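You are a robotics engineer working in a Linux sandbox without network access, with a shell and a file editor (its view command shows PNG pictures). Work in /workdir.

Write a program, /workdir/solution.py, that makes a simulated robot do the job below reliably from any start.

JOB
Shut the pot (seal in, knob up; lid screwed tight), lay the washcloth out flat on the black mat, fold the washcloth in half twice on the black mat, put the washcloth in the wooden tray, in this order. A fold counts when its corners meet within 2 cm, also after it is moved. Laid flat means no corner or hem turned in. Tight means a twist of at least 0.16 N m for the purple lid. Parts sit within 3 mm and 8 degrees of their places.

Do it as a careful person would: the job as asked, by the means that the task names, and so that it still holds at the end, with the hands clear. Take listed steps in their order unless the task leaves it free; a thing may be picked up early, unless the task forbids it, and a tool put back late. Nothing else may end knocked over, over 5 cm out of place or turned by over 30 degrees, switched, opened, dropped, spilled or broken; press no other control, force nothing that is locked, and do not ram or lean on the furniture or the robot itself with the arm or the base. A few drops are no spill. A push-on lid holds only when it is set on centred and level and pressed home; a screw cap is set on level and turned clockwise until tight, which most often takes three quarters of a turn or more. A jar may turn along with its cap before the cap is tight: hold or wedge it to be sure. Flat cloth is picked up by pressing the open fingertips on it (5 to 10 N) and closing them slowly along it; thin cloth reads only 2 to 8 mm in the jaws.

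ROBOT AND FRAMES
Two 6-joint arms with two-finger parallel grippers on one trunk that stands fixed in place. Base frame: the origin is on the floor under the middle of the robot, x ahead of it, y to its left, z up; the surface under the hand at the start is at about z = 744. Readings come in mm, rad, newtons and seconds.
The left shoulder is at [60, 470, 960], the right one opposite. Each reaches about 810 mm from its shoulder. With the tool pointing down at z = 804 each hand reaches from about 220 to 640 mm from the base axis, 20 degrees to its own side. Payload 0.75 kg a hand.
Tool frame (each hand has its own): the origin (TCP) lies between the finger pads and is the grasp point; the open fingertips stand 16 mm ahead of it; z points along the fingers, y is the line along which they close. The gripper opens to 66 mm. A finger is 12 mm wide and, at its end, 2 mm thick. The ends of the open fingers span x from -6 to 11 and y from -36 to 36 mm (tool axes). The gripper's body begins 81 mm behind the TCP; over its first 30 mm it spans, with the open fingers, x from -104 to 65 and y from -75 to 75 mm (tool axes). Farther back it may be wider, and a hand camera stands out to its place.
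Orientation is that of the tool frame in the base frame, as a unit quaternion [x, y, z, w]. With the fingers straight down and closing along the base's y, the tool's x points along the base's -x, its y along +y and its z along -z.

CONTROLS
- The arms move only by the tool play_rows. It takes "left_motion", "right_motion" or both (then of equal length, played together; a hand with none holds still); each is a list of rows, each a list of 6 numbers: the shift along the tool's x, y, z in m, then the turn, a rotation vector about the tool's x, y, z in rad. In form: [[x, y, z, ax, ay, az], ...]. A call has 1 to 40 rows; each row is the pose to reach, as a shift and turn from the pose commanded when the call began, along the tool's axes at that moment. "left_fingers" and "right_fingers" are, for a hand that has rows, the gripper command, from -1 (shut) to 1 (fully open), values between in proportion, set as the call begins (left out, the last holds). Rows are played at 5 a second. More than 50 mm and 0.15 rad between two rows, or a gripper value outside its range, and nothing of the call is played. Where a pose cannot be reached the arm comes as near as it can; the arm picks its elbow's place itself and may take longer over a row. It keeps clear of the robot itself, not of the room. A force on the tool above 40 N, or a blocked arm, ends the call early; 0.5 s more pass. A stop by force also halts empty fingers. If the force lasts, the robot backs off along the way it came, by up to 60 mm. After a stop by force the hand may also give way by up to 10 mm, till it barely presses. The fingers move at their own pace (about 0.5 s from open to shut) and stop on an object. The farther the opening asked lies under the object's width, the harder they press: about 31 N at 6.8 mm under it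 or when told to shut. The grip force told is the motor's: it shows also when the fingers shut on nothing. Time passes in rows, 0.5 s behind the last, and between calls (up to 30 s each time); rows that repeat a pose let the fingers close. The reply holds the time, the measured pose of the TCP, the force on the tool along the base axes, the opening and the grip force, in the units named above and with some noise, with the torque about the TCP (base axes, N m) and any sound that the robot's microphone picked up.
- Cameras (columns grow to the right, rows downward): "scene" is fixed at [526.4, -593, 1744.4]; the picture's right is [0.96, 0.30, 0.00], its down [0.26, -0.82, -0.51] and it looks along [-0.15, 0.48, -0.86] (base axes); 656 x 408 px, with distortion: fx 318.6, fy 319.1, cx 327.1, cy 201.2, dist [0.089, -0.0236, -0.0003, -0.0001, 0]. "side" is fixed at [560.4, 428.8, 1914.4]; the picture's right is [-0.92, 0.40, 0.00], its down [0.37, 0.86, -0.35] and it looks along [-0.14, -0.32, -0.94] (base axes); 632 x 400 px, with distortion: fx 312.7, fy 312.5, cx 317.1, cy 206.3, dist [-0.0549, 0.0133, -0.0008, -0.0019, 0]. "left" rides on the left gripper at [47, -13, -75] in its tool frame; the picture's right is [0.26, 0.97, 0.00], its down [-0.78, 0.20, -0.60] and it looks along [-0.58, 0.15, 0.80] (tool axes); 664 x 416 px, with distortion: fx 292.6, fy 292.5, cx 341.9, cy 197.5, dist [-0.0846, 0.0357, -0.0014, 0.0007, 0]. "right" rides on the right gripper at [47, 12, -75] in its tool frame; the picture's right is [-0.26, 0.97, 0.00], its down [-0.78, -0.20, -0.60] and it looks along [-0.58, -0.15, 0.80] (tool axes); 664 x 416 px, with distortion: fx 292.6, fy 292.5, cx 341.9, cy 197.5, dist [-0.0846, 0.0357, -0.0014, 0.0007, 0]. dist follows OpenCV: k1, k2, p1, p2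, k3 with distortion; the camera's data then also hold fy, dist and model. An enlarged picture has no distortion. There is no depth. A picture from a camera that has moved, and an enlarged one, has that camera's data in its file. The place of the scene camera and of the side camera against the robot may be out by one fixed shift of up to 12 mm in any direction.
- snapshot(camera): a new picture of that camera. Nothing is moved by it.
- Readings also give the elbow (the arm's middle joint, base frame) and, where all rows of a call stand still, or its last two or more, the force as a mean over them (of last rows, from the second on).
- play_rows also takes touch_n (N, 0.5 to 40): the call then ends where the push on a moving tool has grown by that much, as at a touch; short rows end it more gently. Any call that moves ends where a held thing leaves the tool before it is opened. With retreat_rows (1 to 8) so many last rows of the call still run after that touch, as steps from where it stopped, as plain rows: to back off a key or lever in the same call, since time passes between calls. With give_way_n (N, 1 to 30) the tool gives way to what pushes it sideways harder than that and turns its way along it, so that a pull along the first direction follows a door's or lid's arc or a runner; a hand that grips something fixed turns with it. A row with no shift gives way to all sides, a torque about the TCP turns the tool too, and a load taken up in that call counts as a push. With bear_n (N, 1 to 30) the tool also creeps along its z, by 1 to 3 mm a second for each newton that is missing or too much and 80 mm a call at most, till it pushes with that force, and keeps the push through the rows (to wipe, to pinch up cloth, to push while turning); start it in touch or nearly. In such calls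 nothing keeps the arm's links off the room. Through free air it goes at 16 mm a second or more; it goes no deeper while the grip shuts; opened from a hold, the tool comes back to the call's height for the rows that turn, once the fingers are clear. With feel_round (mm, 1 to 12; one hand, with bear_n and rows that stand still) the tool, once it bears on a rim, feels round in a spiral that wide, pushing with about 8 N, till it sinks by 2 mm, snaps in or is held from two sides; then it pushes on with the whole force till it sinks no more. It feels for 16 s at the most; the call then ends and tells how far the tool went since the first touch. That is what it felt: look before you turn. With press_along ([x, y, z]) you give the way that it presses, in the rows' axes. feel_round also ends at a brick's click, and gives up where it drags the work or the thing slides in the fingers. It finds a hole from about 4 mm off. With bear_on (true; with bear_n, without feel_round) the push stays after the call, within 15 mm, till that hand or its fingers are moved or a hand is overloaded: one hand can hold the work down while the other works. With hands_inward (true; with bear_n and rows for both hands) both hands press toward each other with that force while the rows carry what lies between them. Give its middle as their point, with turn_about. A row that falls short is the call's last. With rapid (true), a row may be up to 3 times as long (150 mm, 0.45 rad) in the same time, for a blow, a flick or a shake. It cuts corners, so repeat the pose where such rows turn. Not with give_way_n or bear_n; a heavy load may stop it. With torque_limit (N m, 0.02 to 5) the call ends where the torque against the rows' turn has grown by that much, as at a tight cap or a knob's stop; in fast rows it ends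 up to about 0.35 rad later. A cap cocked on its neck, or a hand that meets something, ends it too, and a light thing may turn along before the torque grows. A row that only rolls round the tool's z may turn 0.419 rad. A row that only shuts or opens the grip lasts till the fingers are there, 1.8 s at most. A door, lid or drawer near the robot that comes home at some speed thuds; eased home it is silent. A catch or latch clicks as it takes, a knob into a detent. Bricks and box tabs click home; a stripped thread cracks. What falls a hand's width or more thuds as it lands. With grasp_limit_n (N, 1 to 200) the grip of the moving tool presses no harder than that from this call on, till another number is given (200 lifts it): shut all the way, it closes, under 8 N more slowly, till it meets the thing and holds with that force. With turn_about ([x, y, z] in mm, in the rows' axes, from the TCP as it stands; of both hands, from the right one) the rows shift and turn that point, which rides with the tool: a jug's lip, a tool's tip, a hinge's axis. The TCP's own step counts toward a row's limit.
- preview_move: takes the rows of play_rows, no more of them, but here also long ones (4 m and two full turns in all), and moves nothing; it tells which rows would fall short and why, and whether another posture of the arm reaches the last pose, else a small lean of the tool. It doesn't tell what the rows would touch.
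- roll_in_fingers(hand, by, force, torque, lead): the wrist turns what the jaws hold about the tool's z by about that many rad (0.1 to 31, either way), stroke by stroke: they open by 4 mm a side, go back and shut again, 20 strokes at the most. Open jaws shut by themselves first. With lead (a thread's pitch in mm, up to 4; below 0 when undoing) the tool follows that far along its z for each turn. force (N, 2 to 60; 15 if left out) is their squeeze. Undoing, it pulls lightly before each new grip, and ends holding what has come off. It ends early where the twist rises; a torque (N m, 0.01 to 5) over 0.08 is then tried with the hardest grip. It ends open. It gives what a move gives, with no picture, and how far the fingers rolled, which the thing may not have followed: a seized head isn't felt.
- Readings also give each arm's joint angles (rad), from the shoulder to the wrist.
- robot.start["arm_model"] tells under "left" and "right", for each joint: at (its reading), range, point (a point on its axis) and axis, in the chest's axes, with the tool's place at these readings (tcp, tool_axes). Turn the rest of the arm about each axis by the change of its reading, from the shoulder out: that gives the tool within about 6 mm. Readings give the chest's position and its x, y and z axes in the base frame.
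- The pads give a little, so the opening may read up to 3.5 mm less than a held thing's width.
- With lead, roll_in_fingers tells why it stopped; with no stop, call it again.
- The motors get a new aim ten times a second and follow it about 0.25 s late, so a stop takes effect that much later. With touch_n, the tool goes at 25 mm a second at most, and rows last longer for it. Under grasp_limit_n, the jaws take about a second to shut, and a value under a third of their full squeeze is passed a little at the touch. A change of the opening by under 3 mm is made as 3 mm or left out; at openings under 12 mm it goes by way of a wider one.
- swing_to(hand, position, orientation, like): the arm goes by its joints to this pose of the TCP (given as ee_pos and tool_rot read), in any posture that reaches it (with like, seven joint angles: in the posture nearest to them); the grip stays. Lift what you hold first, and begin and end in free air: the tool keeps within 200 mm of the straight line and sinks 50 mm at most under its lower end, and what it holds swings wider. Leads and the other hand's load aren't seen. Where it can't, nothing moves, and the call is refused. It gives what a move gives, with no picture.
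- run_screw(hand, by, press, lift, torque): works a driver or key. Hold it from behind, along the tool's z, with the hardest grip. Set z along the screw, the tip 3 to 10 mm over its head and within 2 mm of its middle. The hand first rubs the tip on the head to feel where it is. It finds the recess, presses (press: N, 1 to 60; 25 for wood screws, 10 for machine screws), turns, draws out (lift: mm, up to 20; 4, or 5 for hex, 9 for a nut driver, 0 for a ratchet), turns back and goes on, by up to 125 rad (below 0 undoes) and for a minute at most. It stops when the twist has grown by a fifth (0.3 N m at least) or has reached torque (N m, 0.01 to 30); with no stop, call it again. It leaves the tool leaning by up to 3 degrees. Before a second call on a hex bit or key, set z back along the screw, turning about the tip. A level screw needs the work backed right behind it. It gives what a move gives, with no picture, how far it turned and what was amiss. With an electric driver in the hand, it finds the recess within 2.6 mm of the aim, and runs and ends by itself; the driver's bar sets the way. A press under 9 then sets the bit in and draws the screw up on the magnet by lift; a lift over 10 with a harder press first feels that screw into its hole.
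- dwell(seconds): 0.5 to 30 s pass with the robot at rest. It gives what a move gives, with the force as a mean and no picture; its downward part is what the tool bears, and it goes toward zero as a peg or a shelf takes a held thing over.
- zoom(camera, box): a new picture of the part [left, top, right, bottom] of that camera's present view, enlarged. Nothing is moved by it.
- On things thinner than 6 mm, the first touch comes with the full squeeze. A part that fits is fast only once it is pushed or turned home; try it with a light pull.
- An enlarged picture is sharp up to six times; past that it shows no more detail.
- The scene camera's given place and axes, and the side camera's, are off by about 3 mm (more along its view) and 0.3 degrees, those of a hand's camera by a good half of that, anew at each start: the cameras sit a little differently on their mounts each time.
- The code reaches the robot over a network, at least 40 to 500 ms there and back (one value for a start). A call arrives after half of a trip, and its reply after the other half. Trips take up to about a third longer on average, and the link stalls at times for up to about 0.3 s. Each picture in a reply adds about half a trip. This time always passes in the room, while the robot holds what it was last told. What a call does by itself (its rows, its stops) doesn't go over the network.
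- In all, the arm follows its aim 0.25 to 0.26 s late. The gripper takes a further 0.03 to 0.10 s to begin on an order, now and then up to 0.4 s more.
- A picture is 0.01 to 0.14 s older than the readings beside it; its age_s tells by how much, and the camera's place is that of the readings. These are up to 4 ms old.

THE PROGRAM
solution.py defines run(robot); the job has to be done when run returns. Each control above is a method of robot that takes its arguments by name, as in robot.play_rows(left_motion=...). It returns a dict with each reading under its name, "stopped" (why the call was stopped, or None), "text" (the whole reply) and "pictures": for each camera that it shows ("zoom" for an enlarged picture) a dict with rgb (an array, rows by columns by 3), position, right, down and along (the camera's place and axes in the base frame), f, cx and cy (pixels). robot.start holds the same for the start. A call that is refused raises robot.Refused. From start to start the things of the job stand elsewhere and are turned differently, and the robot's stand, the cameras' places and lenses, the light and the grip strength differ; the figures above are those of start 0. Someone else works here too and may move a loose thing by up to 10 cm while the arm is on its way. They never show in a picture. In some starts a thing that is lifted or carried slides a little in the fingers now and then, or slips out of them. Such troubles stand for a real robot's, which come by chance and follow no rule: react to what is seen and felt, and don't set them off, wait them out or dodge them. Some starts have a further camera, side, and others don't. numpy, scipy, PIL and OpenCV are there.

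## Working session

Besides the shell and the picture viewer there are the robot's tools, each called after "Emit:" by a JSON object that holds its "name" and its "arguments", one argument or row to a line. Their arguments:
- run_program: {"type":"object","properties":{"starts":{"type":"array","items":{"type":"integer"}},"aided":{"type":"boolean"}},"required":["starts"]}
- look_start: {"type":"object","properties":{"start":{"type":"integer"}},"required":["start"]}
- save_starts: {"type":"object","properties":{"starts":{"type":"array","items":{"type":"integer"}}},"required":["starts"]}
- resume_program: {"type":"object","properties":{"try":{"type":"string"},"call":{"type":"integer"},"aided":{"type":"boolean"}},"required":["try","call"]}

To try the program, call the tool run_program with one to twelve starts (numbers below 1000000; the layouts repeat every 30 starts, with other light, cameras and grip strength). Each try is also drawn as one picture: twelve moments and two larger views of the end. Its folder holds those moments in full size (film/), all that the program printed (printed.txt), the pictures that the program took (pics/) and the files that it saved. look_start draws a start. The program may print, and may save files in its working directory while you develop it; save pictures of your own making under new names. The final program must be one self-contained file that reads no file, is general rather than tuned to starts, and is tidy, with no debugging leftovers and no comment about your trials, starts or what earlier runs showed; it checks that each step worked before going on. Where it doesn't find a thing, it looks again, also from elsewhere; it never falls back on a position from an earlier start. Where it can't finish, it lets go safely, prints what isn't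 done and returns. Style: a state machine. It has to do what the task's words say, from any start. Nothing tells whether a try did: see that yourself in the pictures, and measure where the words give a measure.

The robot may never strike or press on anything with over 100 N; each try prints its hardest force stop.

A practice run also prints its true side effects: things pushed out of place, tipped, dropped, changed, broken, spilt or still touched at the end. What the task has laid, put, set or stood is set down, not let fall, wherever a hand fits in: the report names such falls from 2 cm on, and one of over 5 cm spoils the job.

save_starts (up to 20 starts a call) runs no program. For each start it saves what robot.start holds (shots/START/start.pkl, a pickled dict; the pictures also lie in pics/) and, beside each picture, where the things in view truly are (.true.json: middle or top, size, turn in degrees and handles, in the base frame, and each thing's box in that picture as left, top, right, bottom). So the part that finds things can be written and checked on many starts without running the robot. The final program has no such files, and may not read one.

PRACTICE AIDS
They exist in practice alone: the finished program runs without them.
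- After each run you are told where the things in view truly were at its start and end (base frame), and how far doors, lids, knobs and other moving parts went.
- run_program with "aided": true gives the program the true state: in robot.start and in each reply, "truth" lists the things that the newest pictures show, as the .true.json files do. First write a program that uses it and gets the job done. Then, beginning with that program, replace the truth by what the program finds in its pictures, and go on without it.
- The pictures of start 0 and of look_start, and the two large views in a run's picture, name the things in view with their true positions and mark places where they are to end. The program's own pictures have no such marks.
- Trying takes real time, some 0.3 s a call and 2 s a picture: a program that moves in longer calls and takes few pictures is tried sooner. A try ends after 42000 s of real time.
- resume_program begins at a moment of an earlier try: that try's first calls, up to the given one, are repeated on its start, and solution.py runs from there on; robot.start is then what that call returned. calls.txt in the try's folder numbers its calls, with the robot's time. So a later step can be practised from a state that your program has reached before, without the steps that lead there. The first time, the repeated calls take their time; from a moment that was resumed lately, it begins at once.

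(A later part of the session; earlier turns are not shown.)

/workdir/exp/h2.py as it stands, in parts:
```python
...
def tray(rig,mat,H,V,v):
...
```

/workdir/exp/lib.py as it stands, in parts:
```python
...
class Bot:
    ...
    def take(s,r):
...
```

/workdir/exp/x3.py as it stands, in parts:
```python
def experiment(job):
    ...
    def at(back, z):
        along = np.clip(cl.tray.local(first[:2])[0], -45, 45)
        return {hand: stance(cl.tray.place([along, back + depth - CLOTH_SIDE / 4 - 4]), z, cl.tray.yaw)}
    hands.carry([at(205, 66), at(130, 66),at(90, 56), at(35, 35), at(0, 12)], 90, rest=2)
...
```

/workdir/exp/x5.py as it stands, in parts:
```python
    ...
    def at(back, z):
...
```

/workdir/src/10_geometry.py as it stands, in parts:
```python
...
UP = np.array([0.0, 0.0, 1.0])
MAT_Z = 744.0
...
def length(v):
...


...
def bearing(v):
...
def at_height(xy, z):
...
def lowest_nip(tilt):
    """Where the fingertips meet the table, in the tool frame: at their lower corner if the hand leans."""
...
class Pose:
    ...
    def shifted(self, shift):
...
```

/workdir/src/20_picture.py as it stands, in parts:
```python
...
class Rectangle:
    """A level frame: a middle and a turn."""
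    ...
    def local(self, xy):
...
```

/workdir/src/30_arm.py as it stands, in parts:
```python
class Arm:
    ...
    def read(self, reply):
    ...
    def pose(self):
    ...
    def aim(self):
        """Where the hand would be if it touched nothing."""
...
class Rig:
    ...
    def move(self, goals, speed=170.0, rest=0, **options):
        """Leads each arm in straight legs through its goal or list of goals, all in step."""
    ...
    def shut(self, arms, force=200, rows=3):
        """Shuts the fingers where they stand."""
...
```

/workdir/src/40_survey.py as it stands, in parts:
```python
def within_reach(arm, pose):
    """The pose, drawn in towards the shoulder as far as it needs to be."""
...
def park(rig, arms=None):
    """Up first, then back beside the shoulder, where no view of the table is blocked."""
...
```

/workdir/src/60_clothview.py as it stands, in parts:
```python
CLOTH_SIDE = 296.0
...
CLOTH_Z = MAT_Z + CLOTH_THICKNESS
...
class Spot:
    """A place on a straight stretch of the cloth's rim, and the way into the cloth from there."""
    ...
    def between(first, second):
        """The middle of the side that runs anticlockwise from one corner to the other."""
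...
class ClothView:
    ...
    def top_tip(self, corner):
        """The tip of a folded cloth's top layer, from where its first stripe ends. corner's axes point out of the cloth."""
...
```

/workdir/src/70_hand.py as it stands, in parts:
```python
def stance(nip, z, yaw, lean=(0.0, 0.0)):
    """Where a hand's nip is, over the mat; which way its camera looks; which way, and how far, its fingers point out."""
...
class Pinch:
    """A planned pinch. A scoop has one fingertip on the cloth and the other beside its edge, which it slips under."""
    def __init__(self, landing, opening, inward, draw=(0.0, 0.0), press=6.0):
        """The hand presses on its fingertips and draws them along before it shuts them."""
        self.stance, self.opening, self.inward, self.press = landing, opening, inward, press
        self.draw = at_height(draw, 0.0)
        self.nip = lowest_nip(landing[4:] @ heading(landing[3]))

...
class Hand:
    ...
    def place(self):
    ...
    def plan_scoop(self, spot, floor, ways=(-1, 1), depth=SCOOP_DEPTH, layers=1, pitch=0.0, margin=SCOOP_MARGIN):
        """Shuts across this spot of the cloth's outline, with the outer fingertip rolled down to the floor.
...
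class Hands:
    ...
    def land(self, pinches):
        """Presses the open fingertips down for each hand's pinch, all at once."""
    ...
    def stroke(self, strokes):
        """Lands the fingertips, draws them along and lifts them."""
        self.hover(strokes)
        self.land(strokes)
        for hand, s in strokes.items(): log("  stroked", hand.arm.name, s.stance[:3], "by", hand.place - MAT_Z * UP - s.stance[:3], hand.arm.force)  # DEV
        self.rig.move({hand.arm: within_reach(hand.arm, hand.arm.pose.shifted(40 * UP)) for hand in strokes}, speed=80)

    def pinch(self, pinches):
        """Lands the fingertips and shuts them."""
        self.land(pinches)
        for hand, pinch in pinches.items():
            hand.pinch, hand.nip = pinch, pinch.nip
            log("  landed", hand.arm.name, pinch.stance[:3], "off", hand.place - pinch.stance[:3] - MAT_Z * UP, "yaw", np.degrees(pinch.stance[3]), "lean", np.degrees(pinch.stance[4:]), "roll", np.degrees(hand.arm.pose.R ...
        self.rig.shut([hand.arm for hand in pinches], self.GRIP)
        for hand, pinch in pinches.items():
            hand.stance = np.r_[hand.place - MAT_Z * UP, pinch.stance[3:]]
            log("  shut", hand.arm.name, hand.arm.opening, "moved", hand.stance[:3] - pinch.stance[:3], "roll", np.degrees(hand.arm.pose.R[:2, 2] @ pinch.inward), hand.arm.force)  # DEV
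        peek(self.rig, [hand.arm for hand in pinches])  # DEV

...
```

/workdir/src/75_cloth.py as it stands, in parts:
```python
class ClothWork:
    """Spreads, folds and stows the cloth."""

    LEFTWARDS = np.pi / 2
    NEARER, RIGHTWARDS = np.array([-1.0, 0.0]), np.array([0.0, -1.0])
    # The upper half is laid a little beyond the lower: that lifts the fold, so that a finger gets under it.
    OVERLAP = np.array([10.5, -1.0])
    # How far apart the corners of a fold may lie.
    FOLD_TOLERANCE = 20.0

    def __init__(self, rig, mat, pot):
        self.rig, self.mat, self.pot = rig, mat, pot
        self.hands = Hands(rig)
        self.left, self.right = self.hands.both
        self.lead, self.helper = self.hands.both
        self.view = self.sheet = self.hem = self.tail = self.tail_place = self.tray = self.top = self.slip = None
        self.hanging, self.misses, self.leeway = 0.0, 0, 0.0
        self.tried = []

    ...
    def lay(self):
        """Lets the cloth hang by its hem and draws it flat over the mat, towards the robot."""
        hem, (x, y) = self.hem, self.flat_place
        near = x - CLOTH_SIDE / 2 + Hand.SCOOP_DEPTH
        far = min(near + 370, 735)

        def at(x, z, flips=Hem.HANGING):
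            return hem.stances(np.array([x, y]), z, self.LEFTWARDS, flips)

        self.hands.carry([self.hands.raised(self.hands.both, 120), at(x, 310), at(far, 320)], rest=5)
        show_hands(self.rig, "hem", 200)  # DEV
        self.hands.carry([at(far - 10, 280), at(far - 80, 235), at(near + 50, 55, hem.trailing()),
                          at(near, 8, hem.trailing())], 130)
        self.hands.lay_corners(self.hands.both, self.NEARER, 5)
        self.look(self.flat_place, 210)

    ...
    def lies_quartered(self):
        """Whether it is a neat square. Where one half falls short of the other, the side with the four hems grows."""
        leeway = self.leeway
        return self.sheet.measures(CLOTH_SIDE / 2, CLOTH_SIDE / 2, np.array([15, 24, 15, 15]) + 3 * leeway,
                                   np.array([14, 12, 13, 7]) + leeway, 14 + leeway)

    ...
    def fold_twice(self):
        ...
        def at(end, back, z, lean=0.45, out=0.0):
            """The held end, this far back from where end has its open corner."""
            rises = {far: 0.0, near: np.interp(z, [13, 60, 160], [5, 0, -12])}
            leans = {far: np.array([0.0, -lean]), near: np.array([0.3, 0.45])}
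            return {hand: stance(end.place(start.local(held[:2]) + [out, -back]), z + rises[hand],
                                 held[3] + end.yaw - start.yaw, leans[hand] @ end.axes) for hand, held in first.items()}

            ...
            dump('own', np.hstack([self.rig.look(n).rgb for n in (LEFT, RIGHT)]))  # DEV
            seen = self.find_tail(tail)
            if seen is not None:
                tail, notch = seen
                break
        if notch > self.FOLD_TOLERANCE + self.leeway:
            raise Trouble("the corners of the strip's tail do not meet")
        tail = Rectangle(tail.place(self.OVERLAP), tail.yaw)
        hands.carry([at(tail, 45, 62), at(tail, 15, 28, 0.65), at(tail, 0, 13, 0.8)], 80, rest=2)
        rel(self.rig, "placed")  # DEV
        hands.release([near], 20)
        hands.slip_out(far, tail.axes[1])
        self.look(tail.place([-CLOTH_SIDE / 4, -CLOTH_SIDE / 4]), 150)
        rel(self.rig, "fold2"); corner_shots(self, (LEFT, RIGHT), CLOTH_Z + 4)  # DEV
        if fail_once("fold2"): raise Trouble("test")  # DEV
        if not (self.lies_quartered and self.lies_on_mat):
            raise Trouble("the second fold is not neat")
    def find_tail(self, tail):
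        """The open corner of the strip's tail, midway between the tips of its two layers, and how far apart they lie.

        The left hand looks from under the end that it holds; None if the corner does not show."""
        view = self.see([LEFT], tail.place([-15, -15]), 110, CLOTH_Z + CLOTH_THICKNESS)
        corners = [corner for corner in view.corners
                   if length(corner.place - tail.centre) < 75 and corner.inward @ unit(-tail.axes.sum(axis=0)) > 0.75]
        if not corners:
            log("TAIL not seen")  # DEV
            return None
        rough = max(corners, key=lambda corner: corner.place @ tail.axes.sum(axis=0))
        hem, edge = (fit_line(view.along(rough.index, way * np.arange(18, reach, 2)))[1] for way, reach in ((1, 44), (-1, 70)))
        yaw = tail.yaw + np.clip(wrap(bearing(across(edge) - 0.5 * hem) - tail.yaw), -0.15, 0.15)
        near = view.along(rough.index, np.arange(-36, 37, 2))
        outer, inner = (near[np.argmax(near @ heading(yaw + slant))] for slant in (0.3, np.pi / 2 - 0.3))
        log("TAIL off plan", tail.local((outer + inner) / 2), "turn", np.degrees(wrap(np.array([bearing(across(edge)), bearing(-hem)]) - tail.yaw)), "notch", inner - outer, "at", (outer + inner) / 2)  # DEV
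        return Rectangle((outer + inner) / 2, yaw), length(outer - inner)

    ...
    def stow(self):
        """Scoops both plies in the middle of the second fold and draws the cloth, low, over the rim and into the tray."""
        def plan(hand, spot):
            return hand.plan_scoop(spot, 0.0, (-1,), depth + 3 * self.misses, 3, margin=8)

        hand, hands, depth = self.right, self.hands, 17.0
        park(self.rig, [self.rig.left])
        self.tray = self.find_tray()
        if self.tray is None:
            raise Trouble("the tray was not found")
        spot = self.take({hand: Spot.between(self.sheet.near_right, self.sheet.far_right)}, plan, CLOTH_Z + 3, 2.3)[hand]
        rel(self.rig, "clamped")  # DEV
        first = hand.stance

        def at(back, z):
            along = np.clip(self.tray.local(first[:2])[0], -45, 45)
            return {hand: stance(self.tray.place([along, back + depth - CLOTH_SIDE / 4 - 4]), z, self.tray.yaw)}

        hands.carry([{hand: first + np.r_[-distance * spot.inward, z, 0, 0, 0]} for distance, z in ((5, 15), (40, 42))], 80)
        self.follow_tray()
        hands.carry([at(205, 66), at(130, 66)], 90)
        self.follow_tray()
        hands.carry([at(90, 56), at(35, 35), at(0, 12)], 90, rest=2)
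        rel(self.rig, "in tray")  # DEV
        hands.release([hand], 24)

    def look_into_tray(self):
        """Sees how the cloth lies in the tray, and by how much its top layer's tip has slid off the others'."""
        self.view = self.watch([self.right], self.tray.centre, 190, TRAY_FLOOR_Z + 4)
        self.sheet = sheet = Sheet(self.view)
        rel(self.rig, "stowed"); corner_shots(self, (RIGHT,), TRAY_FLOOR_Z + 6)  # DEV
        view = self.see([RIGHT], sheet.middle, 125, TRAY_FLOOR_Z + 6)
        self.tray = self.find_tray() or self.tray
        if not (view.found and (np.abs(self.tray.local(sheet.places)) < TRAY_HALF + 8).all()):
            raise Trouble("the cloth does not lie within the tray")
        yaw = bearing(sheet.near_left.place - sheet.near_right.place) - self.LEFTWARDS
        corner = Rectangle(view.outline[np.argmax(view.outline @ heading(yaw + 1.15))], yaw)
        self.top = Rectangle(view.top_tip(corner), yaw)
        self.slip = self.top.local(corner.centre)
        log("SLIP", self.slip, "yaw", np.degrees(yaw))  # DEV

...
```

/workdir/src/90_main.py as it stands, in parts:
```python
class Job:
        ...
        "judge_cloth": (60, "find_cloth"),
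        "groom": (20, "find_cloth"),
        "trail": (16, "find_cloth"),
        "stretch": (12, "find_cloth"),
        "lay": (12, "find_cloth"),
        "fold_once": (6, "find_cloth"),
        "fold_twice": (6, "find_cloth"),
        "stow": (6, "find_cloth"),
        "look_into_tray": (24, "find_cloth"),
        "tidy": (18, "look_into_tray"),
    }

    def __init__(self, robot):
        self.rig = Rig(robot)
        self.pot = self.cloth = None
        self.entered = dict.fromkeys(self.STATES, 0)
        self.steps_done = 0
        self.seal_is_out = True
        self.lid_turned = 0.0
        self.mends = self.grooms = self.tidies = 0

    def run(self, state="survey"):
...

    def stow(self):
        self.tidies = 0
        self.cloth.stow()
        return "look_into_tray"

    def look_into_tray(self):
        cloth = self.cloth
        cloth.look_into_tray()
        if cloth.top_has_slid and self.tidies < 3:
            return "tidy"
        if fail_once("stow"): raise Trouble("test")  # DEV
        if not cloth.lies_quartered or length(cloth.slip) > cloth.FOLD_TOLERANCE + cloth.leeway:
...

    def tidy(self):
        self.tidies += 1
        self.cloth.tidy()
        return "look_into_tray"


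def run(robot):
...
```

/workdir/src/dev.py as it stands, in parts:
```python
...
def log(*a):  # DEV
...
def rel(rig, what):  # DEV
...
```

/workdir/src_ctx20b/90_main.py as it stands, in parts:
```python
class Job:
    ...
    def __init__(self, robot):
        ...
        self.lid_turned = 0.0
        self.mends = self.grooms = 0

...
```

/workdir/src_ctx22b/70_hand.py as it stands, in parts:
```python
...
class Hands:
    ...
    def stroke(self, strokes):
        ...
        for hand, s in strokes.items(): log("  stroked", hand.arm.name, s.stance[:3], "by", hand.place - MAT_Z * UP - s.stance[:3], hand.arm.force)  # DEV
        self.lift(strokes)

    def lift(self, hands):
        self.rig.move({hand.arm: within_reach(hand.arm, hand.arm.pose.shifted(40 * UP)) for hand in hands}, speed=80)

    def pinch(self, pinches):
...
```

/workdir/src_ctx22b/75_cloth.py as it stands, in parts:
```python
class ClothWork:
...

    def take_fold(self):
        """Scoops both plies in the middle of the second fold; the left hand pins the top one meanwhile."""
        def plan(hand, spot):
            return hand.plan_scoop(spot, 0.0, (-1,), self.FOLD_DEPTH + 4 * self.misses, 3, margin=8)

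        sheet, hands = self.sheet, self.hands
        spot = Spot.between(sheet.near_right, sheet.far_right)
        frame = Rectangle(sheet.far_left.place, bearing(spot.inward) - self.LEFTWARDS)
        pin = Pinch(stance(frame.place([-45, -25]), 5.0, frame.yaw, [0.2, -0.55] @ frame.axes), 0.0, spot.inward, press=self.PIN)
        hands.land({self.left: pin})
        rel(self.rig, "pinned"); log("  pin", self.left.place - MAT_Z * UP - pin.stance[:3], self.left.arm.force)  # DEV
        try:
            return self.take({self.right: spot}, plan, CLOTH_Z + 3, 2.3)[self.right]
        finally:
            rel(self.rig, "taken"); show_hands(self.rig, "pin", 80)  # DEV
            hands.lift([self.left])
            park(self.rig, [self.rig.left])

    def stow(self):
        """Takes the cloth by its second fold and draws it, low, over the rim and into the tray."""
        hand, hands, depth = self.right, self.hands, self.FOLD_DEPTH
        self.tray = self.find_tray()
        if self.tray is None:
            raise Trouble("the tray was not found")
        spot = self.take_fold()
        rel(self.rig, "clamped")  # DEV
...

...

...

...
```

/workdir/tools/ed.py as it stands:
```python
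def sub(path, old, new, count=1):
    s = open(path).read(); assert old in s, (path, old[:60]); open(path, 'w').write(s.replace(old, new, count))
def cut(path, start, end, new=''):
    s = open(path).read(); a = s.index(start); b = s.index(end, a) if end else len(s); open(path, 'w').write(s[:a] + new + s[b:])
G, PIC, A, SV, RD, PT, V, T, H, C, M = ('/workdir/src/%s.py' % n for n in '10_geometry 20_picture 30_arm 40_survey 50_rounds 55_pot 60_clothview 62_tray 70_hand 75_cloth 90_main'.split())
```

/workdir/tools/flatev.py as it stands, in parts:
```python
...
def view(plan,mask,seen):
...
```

View /workdir/viz/a.png

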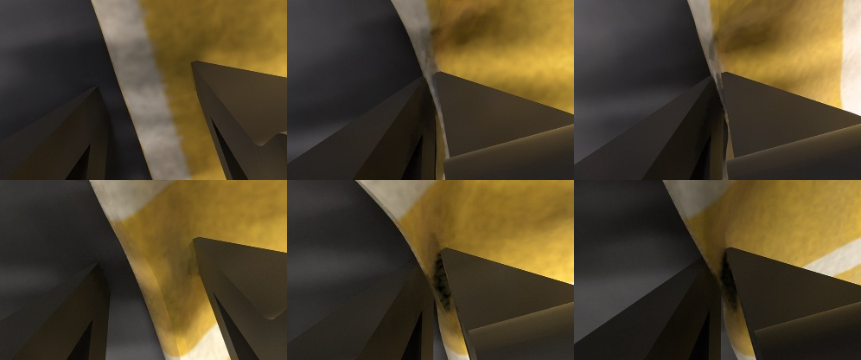

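```bash
cd /workdir && cp -r src src_ctx24; sed -n '/^class Sheet/,$p' src/60_clothview.py; sed -n '/def top_tip/,/^class /p' src/60_clothview.py | head -40; sed -n '/^def park/,/^def /p' src/40_survey.py
```

```text
class SheetCorner(Corner):
    """The corner that lies farthest in a direction, from the hems' course beside it."""

    def __init__(self, view, direction):
        super().__init__(view, int(np.argmax(view.outline @ direction)), np.arange(16, 71, 2))

    def seen_in(self, view):
        """This corner, shifted to where its hems lie in another view; None if the cloth is gone."""
        offsets, normals, misses = view.outline[view.clear] - self.place, across(self.legs), []
        for leg, normal in zip(self.legs, normals):
            beside = (offsets @ normal)[(np.abs(offsets @ leg - 32) < 16) & (np.abs(offsets @ normal) < 14)]
            if len(beside) < 5:
                return self if np.linalg.norm(view.outline - self.place, axis=1).min() < 15 else None
            misses.append(np.median(beside))
        shifted = copy(self)
        shifted.place = self.place + np.linalg.lstsq(normals, misses, rcond=0.3)[0]
        return shifted


class ClothView:
    """The cloth as pictures show it from above: what all of them have as cloth at height z."""

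    def __init__(self, plan, pictures, z=CLOTH_Z):
        self.plan = plan
        quiet, _DEV['nodump'] = _DEV.get('nodump'), True  # DEV
        self.parts = [ClothView(plan, [picture], z) for picture in pictures] if len(pictures) > 1 else []
        _DEV['nodump'] = quiet  # DEV
        seen = np.array([plan.draw(picture, z, picture.hidden) < 0.5 for picture in pictures])
        masks, stripes = np.swapaxes([cloth_masks(plan.draw(picture, z), plan.step) for picture in pictures], 0, 1)
        self.stripes = ((stripes & seen).sum(axis=0) / np.maximum(seen.sum(axis=0), 1)).astype(np.float32)
        self.unseen = cv2.dilate((~seen.any(axis=0)).astype(np.float32), disc(4 / plan.step))
        mask = (masks & seen).any(axis=0) & (masks | ~seen).all(axis=0)
        contours = cv2.findContours(mask.astype(np.uint8), cv2.RETR_EXTERNAL, cv2.CHAIN_APPROX_NONE)[0]
        contour = max(contours, key=cv2.contourArea, default=None)
        self.area = 0.0 if contour is None else cv2.contourArea(contour) * plan.step ** 2
        self.found = self.area > 1200
        self.corners = []
        if self.found:
            self.mask = cv2.drawContours(np.zeros(plan.shape, np.uint8), [contour], -1, 1, -1) > 0
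            self.middle = plan.xy[self.mask].mean(axis=0)
            self.trace(plan.place(contour[:, 0]))
            self.corners = [Corner(self, index) for index in self.bends()]
        if not quiet: dump_view(self, pictures, seen, z)  # DEV

    def trace(self, points):
        """The outline, a point every 2 mm, anticlockwise."""
        if (across(points - self.middle) * (np.roll(points, -1, axis=0) - points)).sum() < 0:
            points = points[::-1]
        points = np.mean([np.roll(points, k, axis=0) for k in range(-1, 2)], axis=0)
        run = np.r_[0, np.cumsum(np.linalg.norm(np.diff(points, axis=0, append=points[:1]), axis=1))]
        marks = np.arange(0, run[-1], 2.0)
        self.outline = np.column_stack([np.interp(marks, run[:-1], c, period=run[-1]) for c in points.T])
        self.clear = self.at(self.unseen, self.outline[None])[0] < 0.5

    def at(self, image, places):
        cells = self.plan.cell(places).astype(np.float32)
        return cv2.remap(image, cells[..., 0], cells[..., 1], cv2.INTER_LINEAR, borderMode=cv2.BORDER_REPLICATE)

    def along(self, index, distance):
        return self.outline[(index + np.round(np.asarray(distance) / 2).astype(int)) % len(self.outline)]

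    def bends(self):
        """Where the outline is in clear view and turns outwards most sharply."""
        ahead = unit(np.roll(self.outline, -10, axis=0) - self.outline)
        behind = unit(self.outline - np.roll(self.outline, 10, axis=0))
        bend = np.arctan2((across(behind) * ahead).sum(axis=1), (behind * ahead).sum(axis=1))
        near = range(-10, 11)
        sharpest = bend >= np.max([np.roll(bend, k) for k in near], axis=0)
        return np.flatnonzero(sharpest & (bend > 0.8) & np.all([np.roll(self.clear, k) for k in near], axis=0))

    def straight_run(self, index, way):
        """How far the outline runs on from a corner without a kink."""
        for distance in range(24, int(CLOTH_SIDE), 6):
            first, last = (self.along(index, way * np.array([start, start + 16])) for start in (8, distance))
            if (unit(first[1] - first[0]) @ unit(last[1] - last[0]) < 0.9
                    or not self.clear[(index + way * (distance + 16) // 2) % len(self.clear)]):
                break
        return distance + 6

    def bluntness(self, place, inward):
        """How broad the corner at place is 5 mm behind its very end, in the picture that shows it sharpest."""
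        widths = []
        for part in (part for part in self.parts if part.found):
            distances = np.linalg.norm(part.outline - place, axis=1)
            if distances.min() < 20 and part.clear[distances < 20].all():
                near = part.outline[distances < 40]
                widths.append(np.ptp((near @ across(inward))[near @ inward < (near @ inward).min() + 5]))
        return min(widths, default=0.0)

    def top_tip(self, corner):
        """The tip of a folded cloth's top layer, from where its first stripe ends. corner's axes point out of the cloth."""
        run, found = np.arange(-90.0, 35.0), []
        for (along, out), nearest in zip((corner.axes, corner.axes[::-1]), (-6, 24)):
            for slope in np.arange(-0.42, 0.43, 0.03):
                way, side = unit(along + slope * out), unit(out - slope * along)
                lines = corner.centre + np.arange(nearest - 68, nearest)[:, None, None] * side + run[:, None] * way
                white = self.at(self.stripes, lines)
                shares = np.convolve(white[:, run < -25].mean(axis=1), np.bartlett(13), "same")
                best = np.argmax(shares)
                end = lines[best, np.argmax(np.cumsum(white[best] - 0.6))]
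                found.append((shares[best], end + (FIRST_STRIPE - 4) * side))
        return max(found, key=lambda tip: tip[0])[1]

    @property
    def true_corners(self):
        """The corners of the hem that show in this view or in one of its pictures, the clearest first."""
        found = []
        for corner in sorted(chain(self.corners, *(part.corners for part in self.parts)), key=lambda c: -c.score):
            if corner.score > 0.45 and all(length(corner.place - other.place) > 20 for other in found):
                found.append(corner)
        return found


class Sheet:
    """The outline taken as a four-sided sheet: its corners anticlockwise from the far left, its sides and its fill."""

    def __init__(self, view):
        angle = wrap(np.radians(cv2.minAreaRect(view.outline.astype(np.float32))[2]), np.pi / 2)
        self.corners = [SheetCorner(view, heading(angle + (2 * k + 1) * np.pi / 4)) for k in range(4)]
        self.far_left, self.near_left, self.near_right, self.far_right = self.corners
        self.places = np.array([corner.place for corner in self.corners])
        self.middle, self.turn = self.places.mean(axis=0), angle
        self.sides = np.linalg.norm(self.places - np.roll(self.places, -1, axis=0), axis=1)
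        self.fill = view.area / max(cv2.contourArea(self.places.astype(np.float32)), 1.0)
        self.gaps = np.array([corner.gap for corner in self.corners])
        self.shown, self.share = view.clear.mean(), view.area / CLOTH_SIDE ** 2
        self.bluntness = {corner: view.bluntness(corner.place, unit(self.middle - corner.place)) for corner in self.corners}
        log("sheet", self.middle, "sides", self.sides, "fill %.3f" % self.fill, "gaps", self.gaps, "share %.3f" % self.share, "blunt", np.array(list(self.bluntness.values())).round(), "turn", np.degrees(angle))  # DEV

    def measures(self, depth, width, under, over, gap):
        """Whether it is a full rectangle of this depth and width, give or take."""
        misses = self.sides - [depth, width, depth, width]
        return bool(((-under < misses) & (misses < over)).all() and abs(self.fill - 1) < 0.05
                    and self.gaps.max() < gap and self.shown > 0.85)


def hanging_length(picture, tip):
    """How far the cloth hangs down from tip; 0 if it does not."""
    step = 2.0
    sideways = at_height(across(unit((tip - picture.pose.p)[:2])), 0.0)
    drops, offsets = np.arange(0, tip[2] - MAT_Z, step), np.arange(-200, 201, step)
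    pixels = picture.project(tip - drops[:, None, None] * UP + offsets[:, None] * sideways)
    cloth = cloth_masks(picture.sample(pixels), step)[0]
    labels = cv2.connectedComponents(cloth.astype(np.uint8))[1]
    below = labels[(drops > 20) & (drops < 120)][:, np.abs(offsets) < 50]
    dump('hang', picture.sample(pixels, picture.rgb.astype(np.float32)) * (0.6 + 0.4 * cloth[..., None]))  # DEV
    if (below > 0).mean() < 0.15:
        return 0.0
    return float(drops[(labels == np.bincount(below[below > 0]).argmax()).any(axis=1)].max())


    def top_tip(self, corner):
        """The tip of a folded cloth's top layer, from where its first stripe ends. corner's axes point out of the cloth."""
        run, found = np.arange(-90.0, 35.0), []
        for (along, out), nearest in zip((corner.axes, corner.axes[::-1]), (-6, 24)):
            for slope in np.arange(-0.42, 0.43, 0.03):
                way, side = unit(along + slope * out), unit(out - slope * along)
                lines = corner.centre + np.arange(nearest - 68, nearest)[:, None, None] * side + run[:, None] * way
                white = self.at(self.stripes, lines)
                shares = np.convolve(white[:, run < -25].mean(axis=1), np.bartlett(13), "same")
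                best = np.argmax(shares)
                end = lines[best, np.argmax(np.cumsum(white[best] - 0.6))]
                found.append((shares[best], end + (FIRST_STRIPE - 4) * side))
        return max(found, key=lambda tip: tip[0])[1]

    @property
    def true_corners(self):
        """The corners of the hem that show in this view or in one of its pictures, the clearest first."""
        found = []
        for corner in sorted(chain(self.corners, *(part.corners for part in self.parts)), key=lambda c: -c.score):
            if corner.score > 0.45 and all(length(corner.place - other.place) > 20 for other in found):
                found.append(corner)
        return found


class Sheet:
def park(rig, arms=None):
    """Up first, then back beside the shoulder, where no view of the table is blocked."""
    rig.move({arm: [lifted(arm, 880), halfway(arm, lifted(arm, 880), rest_pose(arm)), rest_pose(arm)]
              for arm in arms or rig.arms}, speed=200)


# Places from the mat's middle (y to the arm's own side), height, yaw and tilt in degrees.
SURVEY_VIEWS = ((-200, 330, 990, -50, -15), (-200, 150, 1010, -25, -10), (-230, 150, 900, 10, 15),
                (-60, 160, 890, -50, 30), (20, 230, 960, -115, 20), (-120, 260, 930, -80, 0))


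def finger_mask(pictures):
```

```bash
cd /workdir && PYTHONPATH=tools python3 - <<'E'
from ed import *
sub(H,'''        """The hand presses on its fingertips and draws them along before it shuts them."""
        self.stance, self.opening, self.inward, self.press = landing, opening, inward, press
''','''        """The hand presses on its fingertips and draws them along; while it shuts them, it moves on inwards by follow."""
        self.stance, self.opening, self.inward, self.press, self.follow = landing, opening, inward, press, 0.0
''')
sub(H,'''        self.rig.shut([hand.arm for hand in pinches], self.GRIP)
        for hand, pinch in pinches.items():
            hand.stance''','''        if any(pinch.follow for pinch in pinches.values()):
            goals = {hand.arm: hand.arm.aim.shifted(at_height(pinch.follow * pinch.inward, 0.0))
                     for hand, pinch in pinches.items()}
            self.rig.move(goals, speed=30, rest=3, touching=True, openings=dict.fromkeys(goals, 0), grasp_limit_n=self.GRIP)
        else:
            self.rig.shut([hand.arm for hand in pinches], self.GRIP)
        for hand, pinch in pinches.items():
            hand.stance''')
sub(H,'''        self.rig.move({hand.arm: within_reach(hand.arm, hand.arm.pose.shifted(40 * UP)) for hand in strokes}, speed=80)
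''','''        self.lift(strokes)

    def lift(self, hands):
        self.rig.move({hand.arm: within_reach(hand.arm, hand.arm.pose.shifted(40 * UP)) for hand in hands}, speed=80)
''')
sub(C,'''    def stow(self):
        """Scoops both plies in the middle of the second fold and draws the cloth, low, over the rim and into the tray."""
        def plan(hand, spot):
            return hand.plan_scoop(spot, 0.0, (-1,), depth + 3 * self.misses, 3, margin=8)

        hand, hands, depth = self.right, self.hands, 17.0
        park(self.rig, [self.rig.left])
        self.tray''','''    def take_fold(self):
        """Scoops the middle of the second fold. The left hand draws the top layer taut, so that the fold stands up."""
        def plan(hand, spot):
            pinch = hand.plan_scoop(spot, 0.0, (-1,), 16 + 2 * self.misses, 2, margin=9)
            if pinch is not None:
                pinch.press, pinch.follow = 3.5, 9.0
            return pinch

        spot = Spot.between(self.sheet.near_right, self.sheet.far_right)
        corner = Rectangle(self.sheet.far_left.place, bearing(spot.inward) - self.LEFTWARDS)
        landing = stance(corner.place([-60, -35]), 5.0, corner.yaw, [0.2, -0.55] @ corner.axes)
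        try:
            self.hands.land({self.left: Pinch(landing, 0.0, spot.inward, 14 * spot.inward, 3.0)})
            rel(self.rig, "pulled"); log("  pull", (self.left.arm.pose.p + self.left.arm.pose.R @ lowest_nip(0.2) - MAT_Z * UP - landing[:3]), self.left.arm.force)  # DEV
            return self.take({self.right: spot}, plan, CLOTH_Z + 3, 1.2)[self.right]
        finally:
            self.hands.lift([self.left])
            park(self.rig, [self.rig.left])

    def stow(self):
        """Takes the cloth by its second fold and draws it, low, over the rim and into the tray."""
        hand, hands = self.right, self.hands
        self.tray''')
sub(C,'''self.take({hand: Spot.between(self.sheet.near_right, self.sheet.far_right)}, plan, CLOTH_Z + 3, 2.3)[hand]''','self.take_fold()')
sub(C,'back + depth - CLOTH_SIDE / 4 - 4]','back + 3 - CLOTH_SIDE / 4]')
sub(C,'''        far = min(near + 370, 735)''','''        far = min(near + 370, 735, self.left.arm.walls[0] - 60)''')
sub(C,'''            rises = {far: 0.0, near: np.interp(z, [13, 60, 160], [5, 0, -12])}''','''            rises = {far: 0.0, near: np.interp(z, [60, 160], [0, -12])}''')
sub(C,'at(tail, 15, 28, 0.65), at(tail, 0, 13, 0.8)]','at(tail, 15, 31, 0.65), at(tail, 0, 18, 0.8)]')
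sub(C,'''The open corner of the strip's tail, midway between the tips of its two layers, and how far apart they lie.''','''The tip of the lower layer at the strip's tail, and how far the tip of the upper layer lies from it.''')
sub(C,'return Rectangle((outer + inner) / 2, yaw), length(outer - inner)','return Rectangle(outer, yaw), length(outer - inner)')
sub(C,'''    # The upper half is laid a little beyond the lower: that lifts the fold, so that a finger gets under it.
    OVERLAP = np.array([10.5, -1.0])''','''    # The hands aim this far beyond the lower half's corner, since the corner that they hold falls short of them.
    OVERLAP = np.array([10.5, -1.0])''')
sub(C,'np.array([14, 12, 13, 7]) + leeway','np.array([14, 12, 13, 13]) + leeway')
s=open(C).read(); s=s[:s.index('    @property\n    def top_has_slid')].rstrip()+'\n\n\n'; open(C,'w').write(s)
sub(C,'''        self.top = Rectangle(view.top_tip(corner), yaw)
        self.slip = self.top.local(corner.centre)
''','''        self.slip = -corner.local(view.top_tip(corner))
''')
sub(C,'self.tray = self.top = self.slip','self.tray = self.slip')
sub(M,'''        "look_into_tray": (24, "find_cloth"),
        "tidy": (18, "look_into_tray"),
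''','''        "look_into_tray": (6, "find_cloth"),
''')
sub(M,'self.mends = self.grooms = self.tidies = 0','self.mends = self.grooms = 0')
sub(M,'        self.tidies = 0\n','')
sub(M,'''        if cloth.top_has_slid and self.tidies < 3:
            return "tidy"
''','')
sub(M,'''
    def tidy(self):
        self.tidies += 1
        self.cloth.tidy()
        return "look_into_tray"
''','')
E
grep -h "walls" runs/192_*/log.txt | cut -c1-60 | tr '\n' ' '; grep -h "\] mat " runs/192_start98/log.txt; ./mk 'skip_pot=1,peek=1,checkpoints=1,keep=0,halt_time=1000'
```

```text
[20 22s] walls [309. 638.] [20 27s] walls [309. 642.] [20 21s] walls [309. 638.] [20 22s] walls [305. 654.] [20 25s] walls [305. 646.] [20 23s] walls [305. 638.] [20 22s] walls [309. 646.] [20 22s] walls [301. 650.] [20 22s] walls [305. 634.] [20 24s] walls [309. 646.] [20 30s] walls [305. 642.] [20 23s] walls [309. 642.] [0 0s] mat [444.9  -3.8] -0.16 off [ 4.9 -3.8  0. ]
```

Emit:
{"name": "run_program", "arguments": {
  "starts": [120,123,124,125,126,128,129,132,133,134,135,137],
  "aided": true
}}

```text
start 120: the program ran to its end; ended at 663 s after 357 calls; force stops 0; side effects: none; picture: runs/220_start120/film.png
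truly, at the start (base frame, mm): body butter pot middle [329.0, 371.0, 766.0], turned -95.0 degrees; white seal middle [411.0, 619.0, 746.0], turned 43.0 degrees; purple lid middle [316.0, 464.0, 750.0], turned -130.0 degrees; washcloth middle [558.0, 479.0, 757.0], its own corners [[566.0, 471.0, 741.0], [602.0, 387.0, 741.0], [498.0, 544.0, 741.0], [534.0, 623.0, 746.0]], 30% lying open; black mat top [490.0, 50.0, 744.0], turned -90.0 degrees; cloth tray top [495.0, -364.0, 746.0], turned -90.0 degrees
truly, at the end (base frame, mm): body butter pot middle [329.0, 371.0, 766.0], turned -95.0 degrees; white seal middle [411.0, 619.0, 746.0], turned 43.0 degrees; purple lid middle [316.0, 464.0, 750.0], turned -130.0 degrees; washcloth middle [447.0, -371.0, 751.0], its own corners [[516.0, -297.0, 760.0], [520.0, -302.0, 747.0], [504.0, -295.0, 753.0], [512.0, -304.0, 749.0]], 26% lying open; black mat top [490.0, 50.0, 744.0], turned -90.0 degrees; cloth tray top [495.0, -364.0, 746.0], turned -90.0 degrees; wooden tray middle [495.0, -364.0, 754.0], turned -90.0 degrees
lay: the cloth slipped or the hand was stopped
Done.

start 123: the program ran to its end; ended at 436 s after 283 calls; force stops 0; side effects: none; picture: runs/220_start123/film.png
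truly, at the start (base frame, mm): body butter pot middle [446.0, 355.0, 766.0], turned 69.0 degrees; white seal middle [415.0, 537.0, 746.0], turned -52.0 degrees; purple lid middle [506.0, 480.0, 751.0], turned 1.0 degrees; washcloth middle [615.0, 383.0, 757.0], its own corners [[627.0, 353.0, 745.0], [673.0, 286.0, 741.0], [544.0, 415.0, 745.0], [616.0, 527.0, 743.0]], 33% lying open; black mat top [590.0, 0.0, 744.0], turned -90.0 degrees; cloth tray top [541.0, -382.0, 746.0], turned -90.0 degrees
truly, at the end (base frame, mm): body butter pot middle [446.0, 355.0, 766.0], turned 69.0 degrees; white seal middle [415.0, 537.0, 746.0], turned -52.0 degrees; purple lid middle [500.0, 459.0, 750.0], turned -33.0 degrees; washcloth middle [505.0, -390.0, 750.0], its own corners [[563.0, -311.0, 748.0], [571.0, -316.0, 748.0], [569.0, -314.0, 754.0], [570.0, -321.0, 747.0]], 26% lying open; black mat top [590.0, 0.0, 744.0], turned -90.0 degrees; cloth tray top [541.0, -382.0, 746.0], turned -90.0 degrees; wooden tray middle [541.0, -382.0, 754.0], turned -90.0 degrees
groom: the cloth is out of reach
groom: the cloth is out of reach
Done.

start 124: the program ran to its end; ended at 385 s after 243 calls; force stops 0; side effects: none; picture: runs/220_start124/film.png
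truly, at the start (base frame, mm): body butter pot middle [427.0, 305.0, 766.0], turned -95.0 degrees; white seal middle [426.0, 435.0, 746.0], turned -159.0 degrees; purple lid middle [394.0, 519.0, 750.0], turned 163.0 degrees; washcloth middle [620.0, 347.0, 768.0], its own corners [[623.0, 352.0, 741.0], [646.0, 258.0, 741.0], [559.0, 393.0, 741.0], [629.0, 464.0, 743.0]], 22% lying open; black mat top [540.0, 0.0, 744.0], turned -90.0 degrees; cloth tray top [533.0, -401.0, 746.0], turned -90.0 degrees
truly, at the end (base frame, mm): body butter pot middle [427.0, 305.0, 766.0], turned -95.0 degrees; white seal middle [426.0, 435.0, 746.0], turned -159.0 degrees; purple lid middle [394.0, 519.0, 750.0], turned 163.0 degrees; washcloth middle [481.0, -405.0, 750.0], its own corners [[547.0, -331.0, 753.0], [551.0, -339.0, 747.0], [548.0, -336.0, 748.0], [546.0, -330.0, 747.0]], 26% lying open; black mat top [540.0, 0.0, 744.0], turned -90.0 degrees; cloth tray top [533.0, -401.0, 746.0], turned -90.0 degrees; wooden tray middle [533.0, -401.0, 754.0], turned -90.0 degrees
Done.

start 125: the program ran to its end; ended at 575 s after 393 calls; force stops 0; side effects: none; picture: runs/220_start125/film.png
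truly, at the start (base frame, mm): body butter pot middle [383.0, 323.0, 766.0], turned -111.0 degrees; white seal middle [490.0, 378.0, 746.0], turned 61.0 degrees; purple lid middle [498.0, 569.0, 750.0], turned 11.0 degrees; washcloth middle [660.0, 394.0, 758.0], its own corners [[692.0, 398.0, 742.0], [716.0, 312.0, 741.0], [614.0, 452.0, 741.0], [624.0, 522.0, 741.0]], 30% lying open; black mat top [590.0, 50.0, 744.0], turned -90.0 degrees; cloth tray top [661.0, -351.0, 746.0], turned -107.0 degrees
truly, at the end (base frame, mm): body butter pot middle [383.0, 323.0, 766.0], turned -111.0 degrees; white seal middle [490.0, 378.0, 746.0], turned 61.0 degrees; purple lid middle [498.0, 569.0, 750.0], turned 11.0 degrees; washcloth middle [610.0, -341.0, 751.0], its own corners [[697.0, -292.0, 749.0], [698.0, -291.0, 753.0], [694.0, -296.0, 747.0], [685.0, -285.0, 749.0]], 26% lying open; black mat top [590.0, 50.0, 744.0], turned -90.0 degrees; cloth tray top [661.0, -351.0, 746.0], turned -107.0 degrees
look_into_tray: the folds have come apart
trail: the cloth does not hang from the hand
Done.

start 126: the program ran to its end; ended at 319 s after 210 calls; force stops 0; side effects: none; picture: runs/220_start126/film.png
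truly, at the start (base frame, mm): body butter pot middle [339.0, 287.0, 766.0], turned 37.0 degrees; white seal middle [325.0, 370.0, 746.0], turned 32.0 degrees; purple lid middle [331.0, 462.0, 750.0], turned 60.0 degrees; washcloth middle [572.0, 396.0, 761.0], its own corners [[605.0, 395.0, 743.0], [622.0, 312.0, 747.0], [533.0, 378.0, 741.0], [511.0, 536.0, 752.0]], 26% lying open; black mat top [490.0, 0.0, 744.0], turned -90.0 degrees; cloth tray top [465.0, -400.0, 746.0], turned -85.0 degrees
truly, at the end (base frame, mm): body butter pot middle [339.0, 287.0, 766.0], turned 37.0 degrees; white seal middle [325.0, 370.0, 746.0], turned 32.0 degrees; purple lid middle [331.0, 462.0, 750.0], turned 60.0 degrees; washcloth middle [456.0, -412.0, 750.0], its own corners [[512.0, -337.0, 748.0], [508.0, -336.0, 750.0], [514.0, -326.0, 752.0], [515.0, -329.0, 756.0]], 26% lying open; black mat top [490.0, 0.0, 744.0], turned -90.0 degrees; cloth tray top [465.0, -400.0, 746.0], turned -85.0 degrees; wooden tray middle [465.0, -400.0, 754.0], turned -85.0 degrees
Done.

start 128: the program ran to its end; ended at 473 s after 265 calls; force stops 0; side effects: none; picture: runs/220_start128/film.png
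truly, at the start (base frame, mm): body butter pot middle [383.0, 267.0, 766.0], turned -100.0 degrees; white seal middle [280.0, 385.0, 746.0], turned -117.0 degrees; purple lid middle [347.0, 530.0, 750.0], turned -71.0 degrees; washcloth middle [474.0, 392.0, 758.0], its own corners [[512.0, 395.0, 743.0], [551.0, 297.0, 748.0], [422.0, 443.0, 741.0], [424.0, 530.0, 748.0]], 29% lying open; black mat top [440.0, 0.0, 744.0], turned -90.0 degrees; cloth tray top [482.0, -371.0, 746.0], turned -93.0 degrees
truly, at the end (base frame, mm): body butter pot middle [383.0, 267.0, 766.0], turned -100.0 degrees; white seal middle [280.0, 385.0, 746.0], turned -117.0 degrees; purple lid middle [347.0, 530.0, 750.0], turned -71.0 degrees; washcloth middle [435.0, -372.0, 750.0], its own corners [[512.0, -317.0, 748.0], [510.0, -307.0, 751.0], [508.0, -303.0, 752.0], [508.0, -304.0, 763.0]], 26% lying open; black mat top [440.0, 0.0, 744.0], turned -90.0 degrees; cloth tray top [482.0, -371.0, 746.0], turned -93.0 degrees; wooden tray middle [482.0, -371.0, 754.0], turned -93.0 degrees
Done.

start 129: the program ran to its end; ended at 308 s after 206 calls; force stops 0; side effects: none; picture: runs/220_start129/film.png
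truly, at the start (base frame, mm): body butter pot middle [305.0, 319.0, 766.0], turned -93.0 degrees; white seal middle [394.0, 351.0, 746.0], turned 6.0 degrees; purple lid middle [368.0, 487.0, 750.0], turned 169.0 degrees; washcloth middle [550.0, 413.0, 762.0], its own corners [[563.0, 411.0, 741.0], [593.0, 323.0, 746.0], [496.0, 465.0, 741.0], [568.0, 547.0, 744.0]], 24% lying open; black mat top [490.0, 50.0, 744.0], turned -90.0 degrees; cloth tray top [534.0, -301.0, 746.0], turned -90.0 degrees
truly, at the end (base frame, mm): body butter pot middle [305.0, 319.0, 766.0], turned -93.0 degrees; white seal middle [394.0, 351.0, 746.0], turned 6.0 degrees; purple lid middle [368.0, 487.0, 750.0], turned 169.0 degrees; washcloth middle [488.0, -305.0, 750.0], its own corners [[558.0, -233.0, 751.0], [554.0, -232.0, 750.0], [555.0, -241.0, 747.0], [557.0, -234.0, 752.0]], 25% lying open; black mat top [490.0, 50.0, 744.0], turned -90.0 degrees; cloth tray top [534.0, -301.0, 746.0], turned -90.0 degrees; wooden tray middle [534.0, -301.0, 754.0], turned -90.0 degrees
Done.

start 132: the program ran to its end; ended at 353 s after 196 calls; force stops 0; side effects: none; picture: runs/220_start132/film.png
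truly, at the start (base frame, mm): body butter pot middle [391.0, 278.0, 766.0], turned 90.0 degrees; white seal middle [386.0, 436.0, 746.0], turned -82.0 degrees; purple lid middle [470.0, 508.0, 750.0], turned -61.0 degrees; washcloth middle [575.0, 325.0, 755.0], its own corners [[622.0, 330.0, 745.0], [620.0, 247.0, 741.0], [535.0, 310.0, 741.0], [547.0, 486.0, 742.0]], 36% lying open; black mat top [540.0, 0.0, 744.0], turned -90.0 degrees; cloth tray top [584.0, -380.0, 746.0], turned -85.0 degrees
truly, at the end (base frame, mm): body butter pot middle [391.0, 278.0, 766.0], turned 90.0 degrees; white seal middle [386.0, 436.0, 746.0], turned -82.0 degrees; purple lid middle [470.0, 508.0, 750.0], turned -61.0 degrees; washcloth middle [544.0, -395.0, 750.0], its own corners [[609.0, -326.0, 748.0], [599.0, -315.0, 748.0], [606.0, -317.0, 750.0], [606.0, -316.0, 753.0]], 26% lying open; black mat top [540.0, 0.0, 744.0], turned -90.0 degrees; cloth tray top [584.0, -380.0, 746.0], turned -85.0 degrees; wooden tray middle [584.0, -380.0, 754.0], turned -85.0 degrees
Done.

start 133: the program ran to its end; ended at 416 s after 274 calls; force stops 0; side effects: none; picture: runs/220_start133/film.png
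truly, at the start (base frame, mm): body butter pot middle [354.0, 429.0, 766.0], turned 7.0 degrees; white seal middle [268.0, 482.0, 746.0], turned -109.0 degrees; purple lid middle [355.0, 527.0, 750.0], turned 66.0 degrees; washcloth middle [579.0, 408.0, 762.0], its own corners [[604.0, 407.0, 741.0], [662.0, 328.0, 750.0], [494.0, 432.0, 742.0], [527.0, 526.0, 741.0]], 29% lying open; black mat top [490.0, 50.0, 744.0], turned -90.0 degrees; cloth tray top [493.0, -357.0, 746.0], turned -98.0 degrees
truly, at the end (base frame, mm): body butter pot middle [354.0, 429.0, 766.0], turned 7.0 degrees; white seal middle [268.0, 482.0, 746.0], turned -109.0 degrees; purple lid middle [355.0, 527.0, 750.0], turned 66.0 degrees; washcloth middle [437.0, -352.0, 750.0], its own corners [[513.0, -287.0, 747.0], [513.0, -286.0, 748.0], [514.0, -287.0, 750.0], [515.0, -303.0, 747.0]], 26% lying open; black mat top [490.0, 50.0, 744.0], turned -90.0 degrees; cloth tray top [493.0, -357.0, 746.0], turned -98.0 degrees; wooden tray middle [493.0, -357.0, 754.0], turned -98.0 degrees
stretch: the fingers got no hold of the cloth
Done.

start 134: the program ran to its end; ended at 453 s after 275 calls; force stops 0; side effects: none; picture: runs/220_start134/film.png
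truly, at the start (base frame, mm): body butter pot middle [339.0, 327.0, 766.0], turned -68.0 degrees; white seal middle [357.0, 444.0, 746.0], turned 83.0 degrees; purple lid middle [335.0, 545.0, 750.0], turned -18.0 degrees; washcloth middle [546.0, 432.0, 762.0], its own corners [[562.0, 430.0, 741.0], [601.0, 344.0, 741.0], [467.0, 466.0, 741.0], [480.0, 557.0, 742.0]], 26% lying open; black mat top [490.0, 50.0, 744.0], turned -90.0 degrees; cloth tray top [463.0, -355.0, 746.0], turned -90.0 degrees; wooden tray middle [463.0, -355.0, 754.0], turned -90.0 degrees
truly, at the end (base frame, mm): body butter pot middle [339.0, 327.0, 766.0], turned -68.0 degrees; white seal middle [357.0, 444.0, 746.0], turned 83.0 degrees; purple lid middle [335.0, 545.0, 750.0], turned -18.0 degrees; washcloth middle [420.0, -365.0, 750.0], its own corners [[485.0, -288.0, 753.0], [484.0, -295.0, 747.0], [485.0, -289.0, 749.0], [483.0, -287.0, 750.0]], 26% lying open; black mat top [490.0, 50.0, 744.0], turned -90.0 degrees; cloth tray top [463.0, -355.0, 746.0], turned -90.0 degrees; wooden tray middle [463.0, -355.0, 754.0], turned -90.0 degrees
Done.

start 135: the program ran to its end; ended at 291 s after 193 calls; force stops 0; side effects: none; picture: runs/220_start135/film.png
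truly, at the start (base frame, mm): body butter pot middle [352.0, 399.0, 766.0], turned -26.0 degrees; white seal middle [276.0, 403.0, 746.0], turned 6.0 degrees; purple lid middle [342.0, 508.0, 750.0], turned 153.0 degrees; washcloth middle [564.0, 402.0, 757.0], its own corners [[608.0, 405.0, 745.0], [610.0, 311.0, 741.0], [512.0, 449.0, 741.0], [533.0, 547.0, 742.0]], 31% lying open; black mat top [490.0, 50.0, 744.0], turned -90.0 degrees; cloth tray top [571.0, -327.0, 746.0], turned -93.0 degrees
truly, at the end (base frame, mm): body butter pot middle [352.0, 399.0, 766.0], turned -26.0 degrees; white seal middle [276.0, 403.0, 746.0], turned 6.0 degrees; purple lid middle [342.0, 508.0, 750.0], turned 153.0 degrees; washcloth middle [517.0, -335.0, 750.0], its own corners [[587.0, -263.0, 755.0], [587.0, -261.0, 749.0], [584.0, -265.0, 748.0], [583.0, -269.0, 747.0]], 27% lying open; black mat top [490.0, 50.0, 744.0], turned -90.0 degrees; cloth tray top [571.0, -327.0, 746.0], turned -93.0 degrees; wooden tray middle [571.0, -327.0, 754.0], turned -93.0 degrees
Done.

start 137: the program ran to its end; ended at 863 s after 432 calls; force stops 0; side effects: none; picture: runs/220_start137/film.png
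truly, at the start (base frame, mm): body butter pot middle [380.0, 340.0, 766.0], turned 1.0 degrees; white seal middle [367.0, 270.0, 746.0], turned -107.0 degrees; purple lid middle [412.0, 439.0, 750.0], turned 103.0 degrees; washcloth middle [634.0, 390.0, 760.0], its own corners [[635.0, 375.0, 741.0], [657.0, 295.0, 741.0], [556.0, 441.0, 741.0], [628.0, 524.0, 742.0]], 27% lying open; black mat top [540.0, 0.0, 744.0], turned -90.0 degrees; cloth tray top [494.0, -378.0, 746.0], turned -89.0 degrees; wooden tray middle [494.0, -378.0, 754.0], turned -89.0 degrees
truly, at the end (base frame, mm): body butter pot middle [380.0, 340.0, 766.0], turned 1.0 degrees; white seal middle [367.0, 270.0, 746.0], turned -107.0 degrees; purple lid middle [412.0, 439.0, 750.0], turned 103.0 degrees; washcloth middle [466.0, -392.0, 750.0], its own corners [[542.0, -337.0, 747.0], [541.0, -326.0, 755.0], [541.0, -327.0, 749.0], [535.0, -323.0, 747.0]], 26% lying open; black mat top [540.0, 0.0, 744.0], turned -90.0 degrees; cloth tray top [494.0, -378.0, 746.0], turned -89.0 degrees; wooden tray middle [494.0, -378.0, 754.0], turned -89.0 degrees
stretch: the cloth slipped or the hand was stopped
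fold_twice: the second fold is not neat
Done.
```

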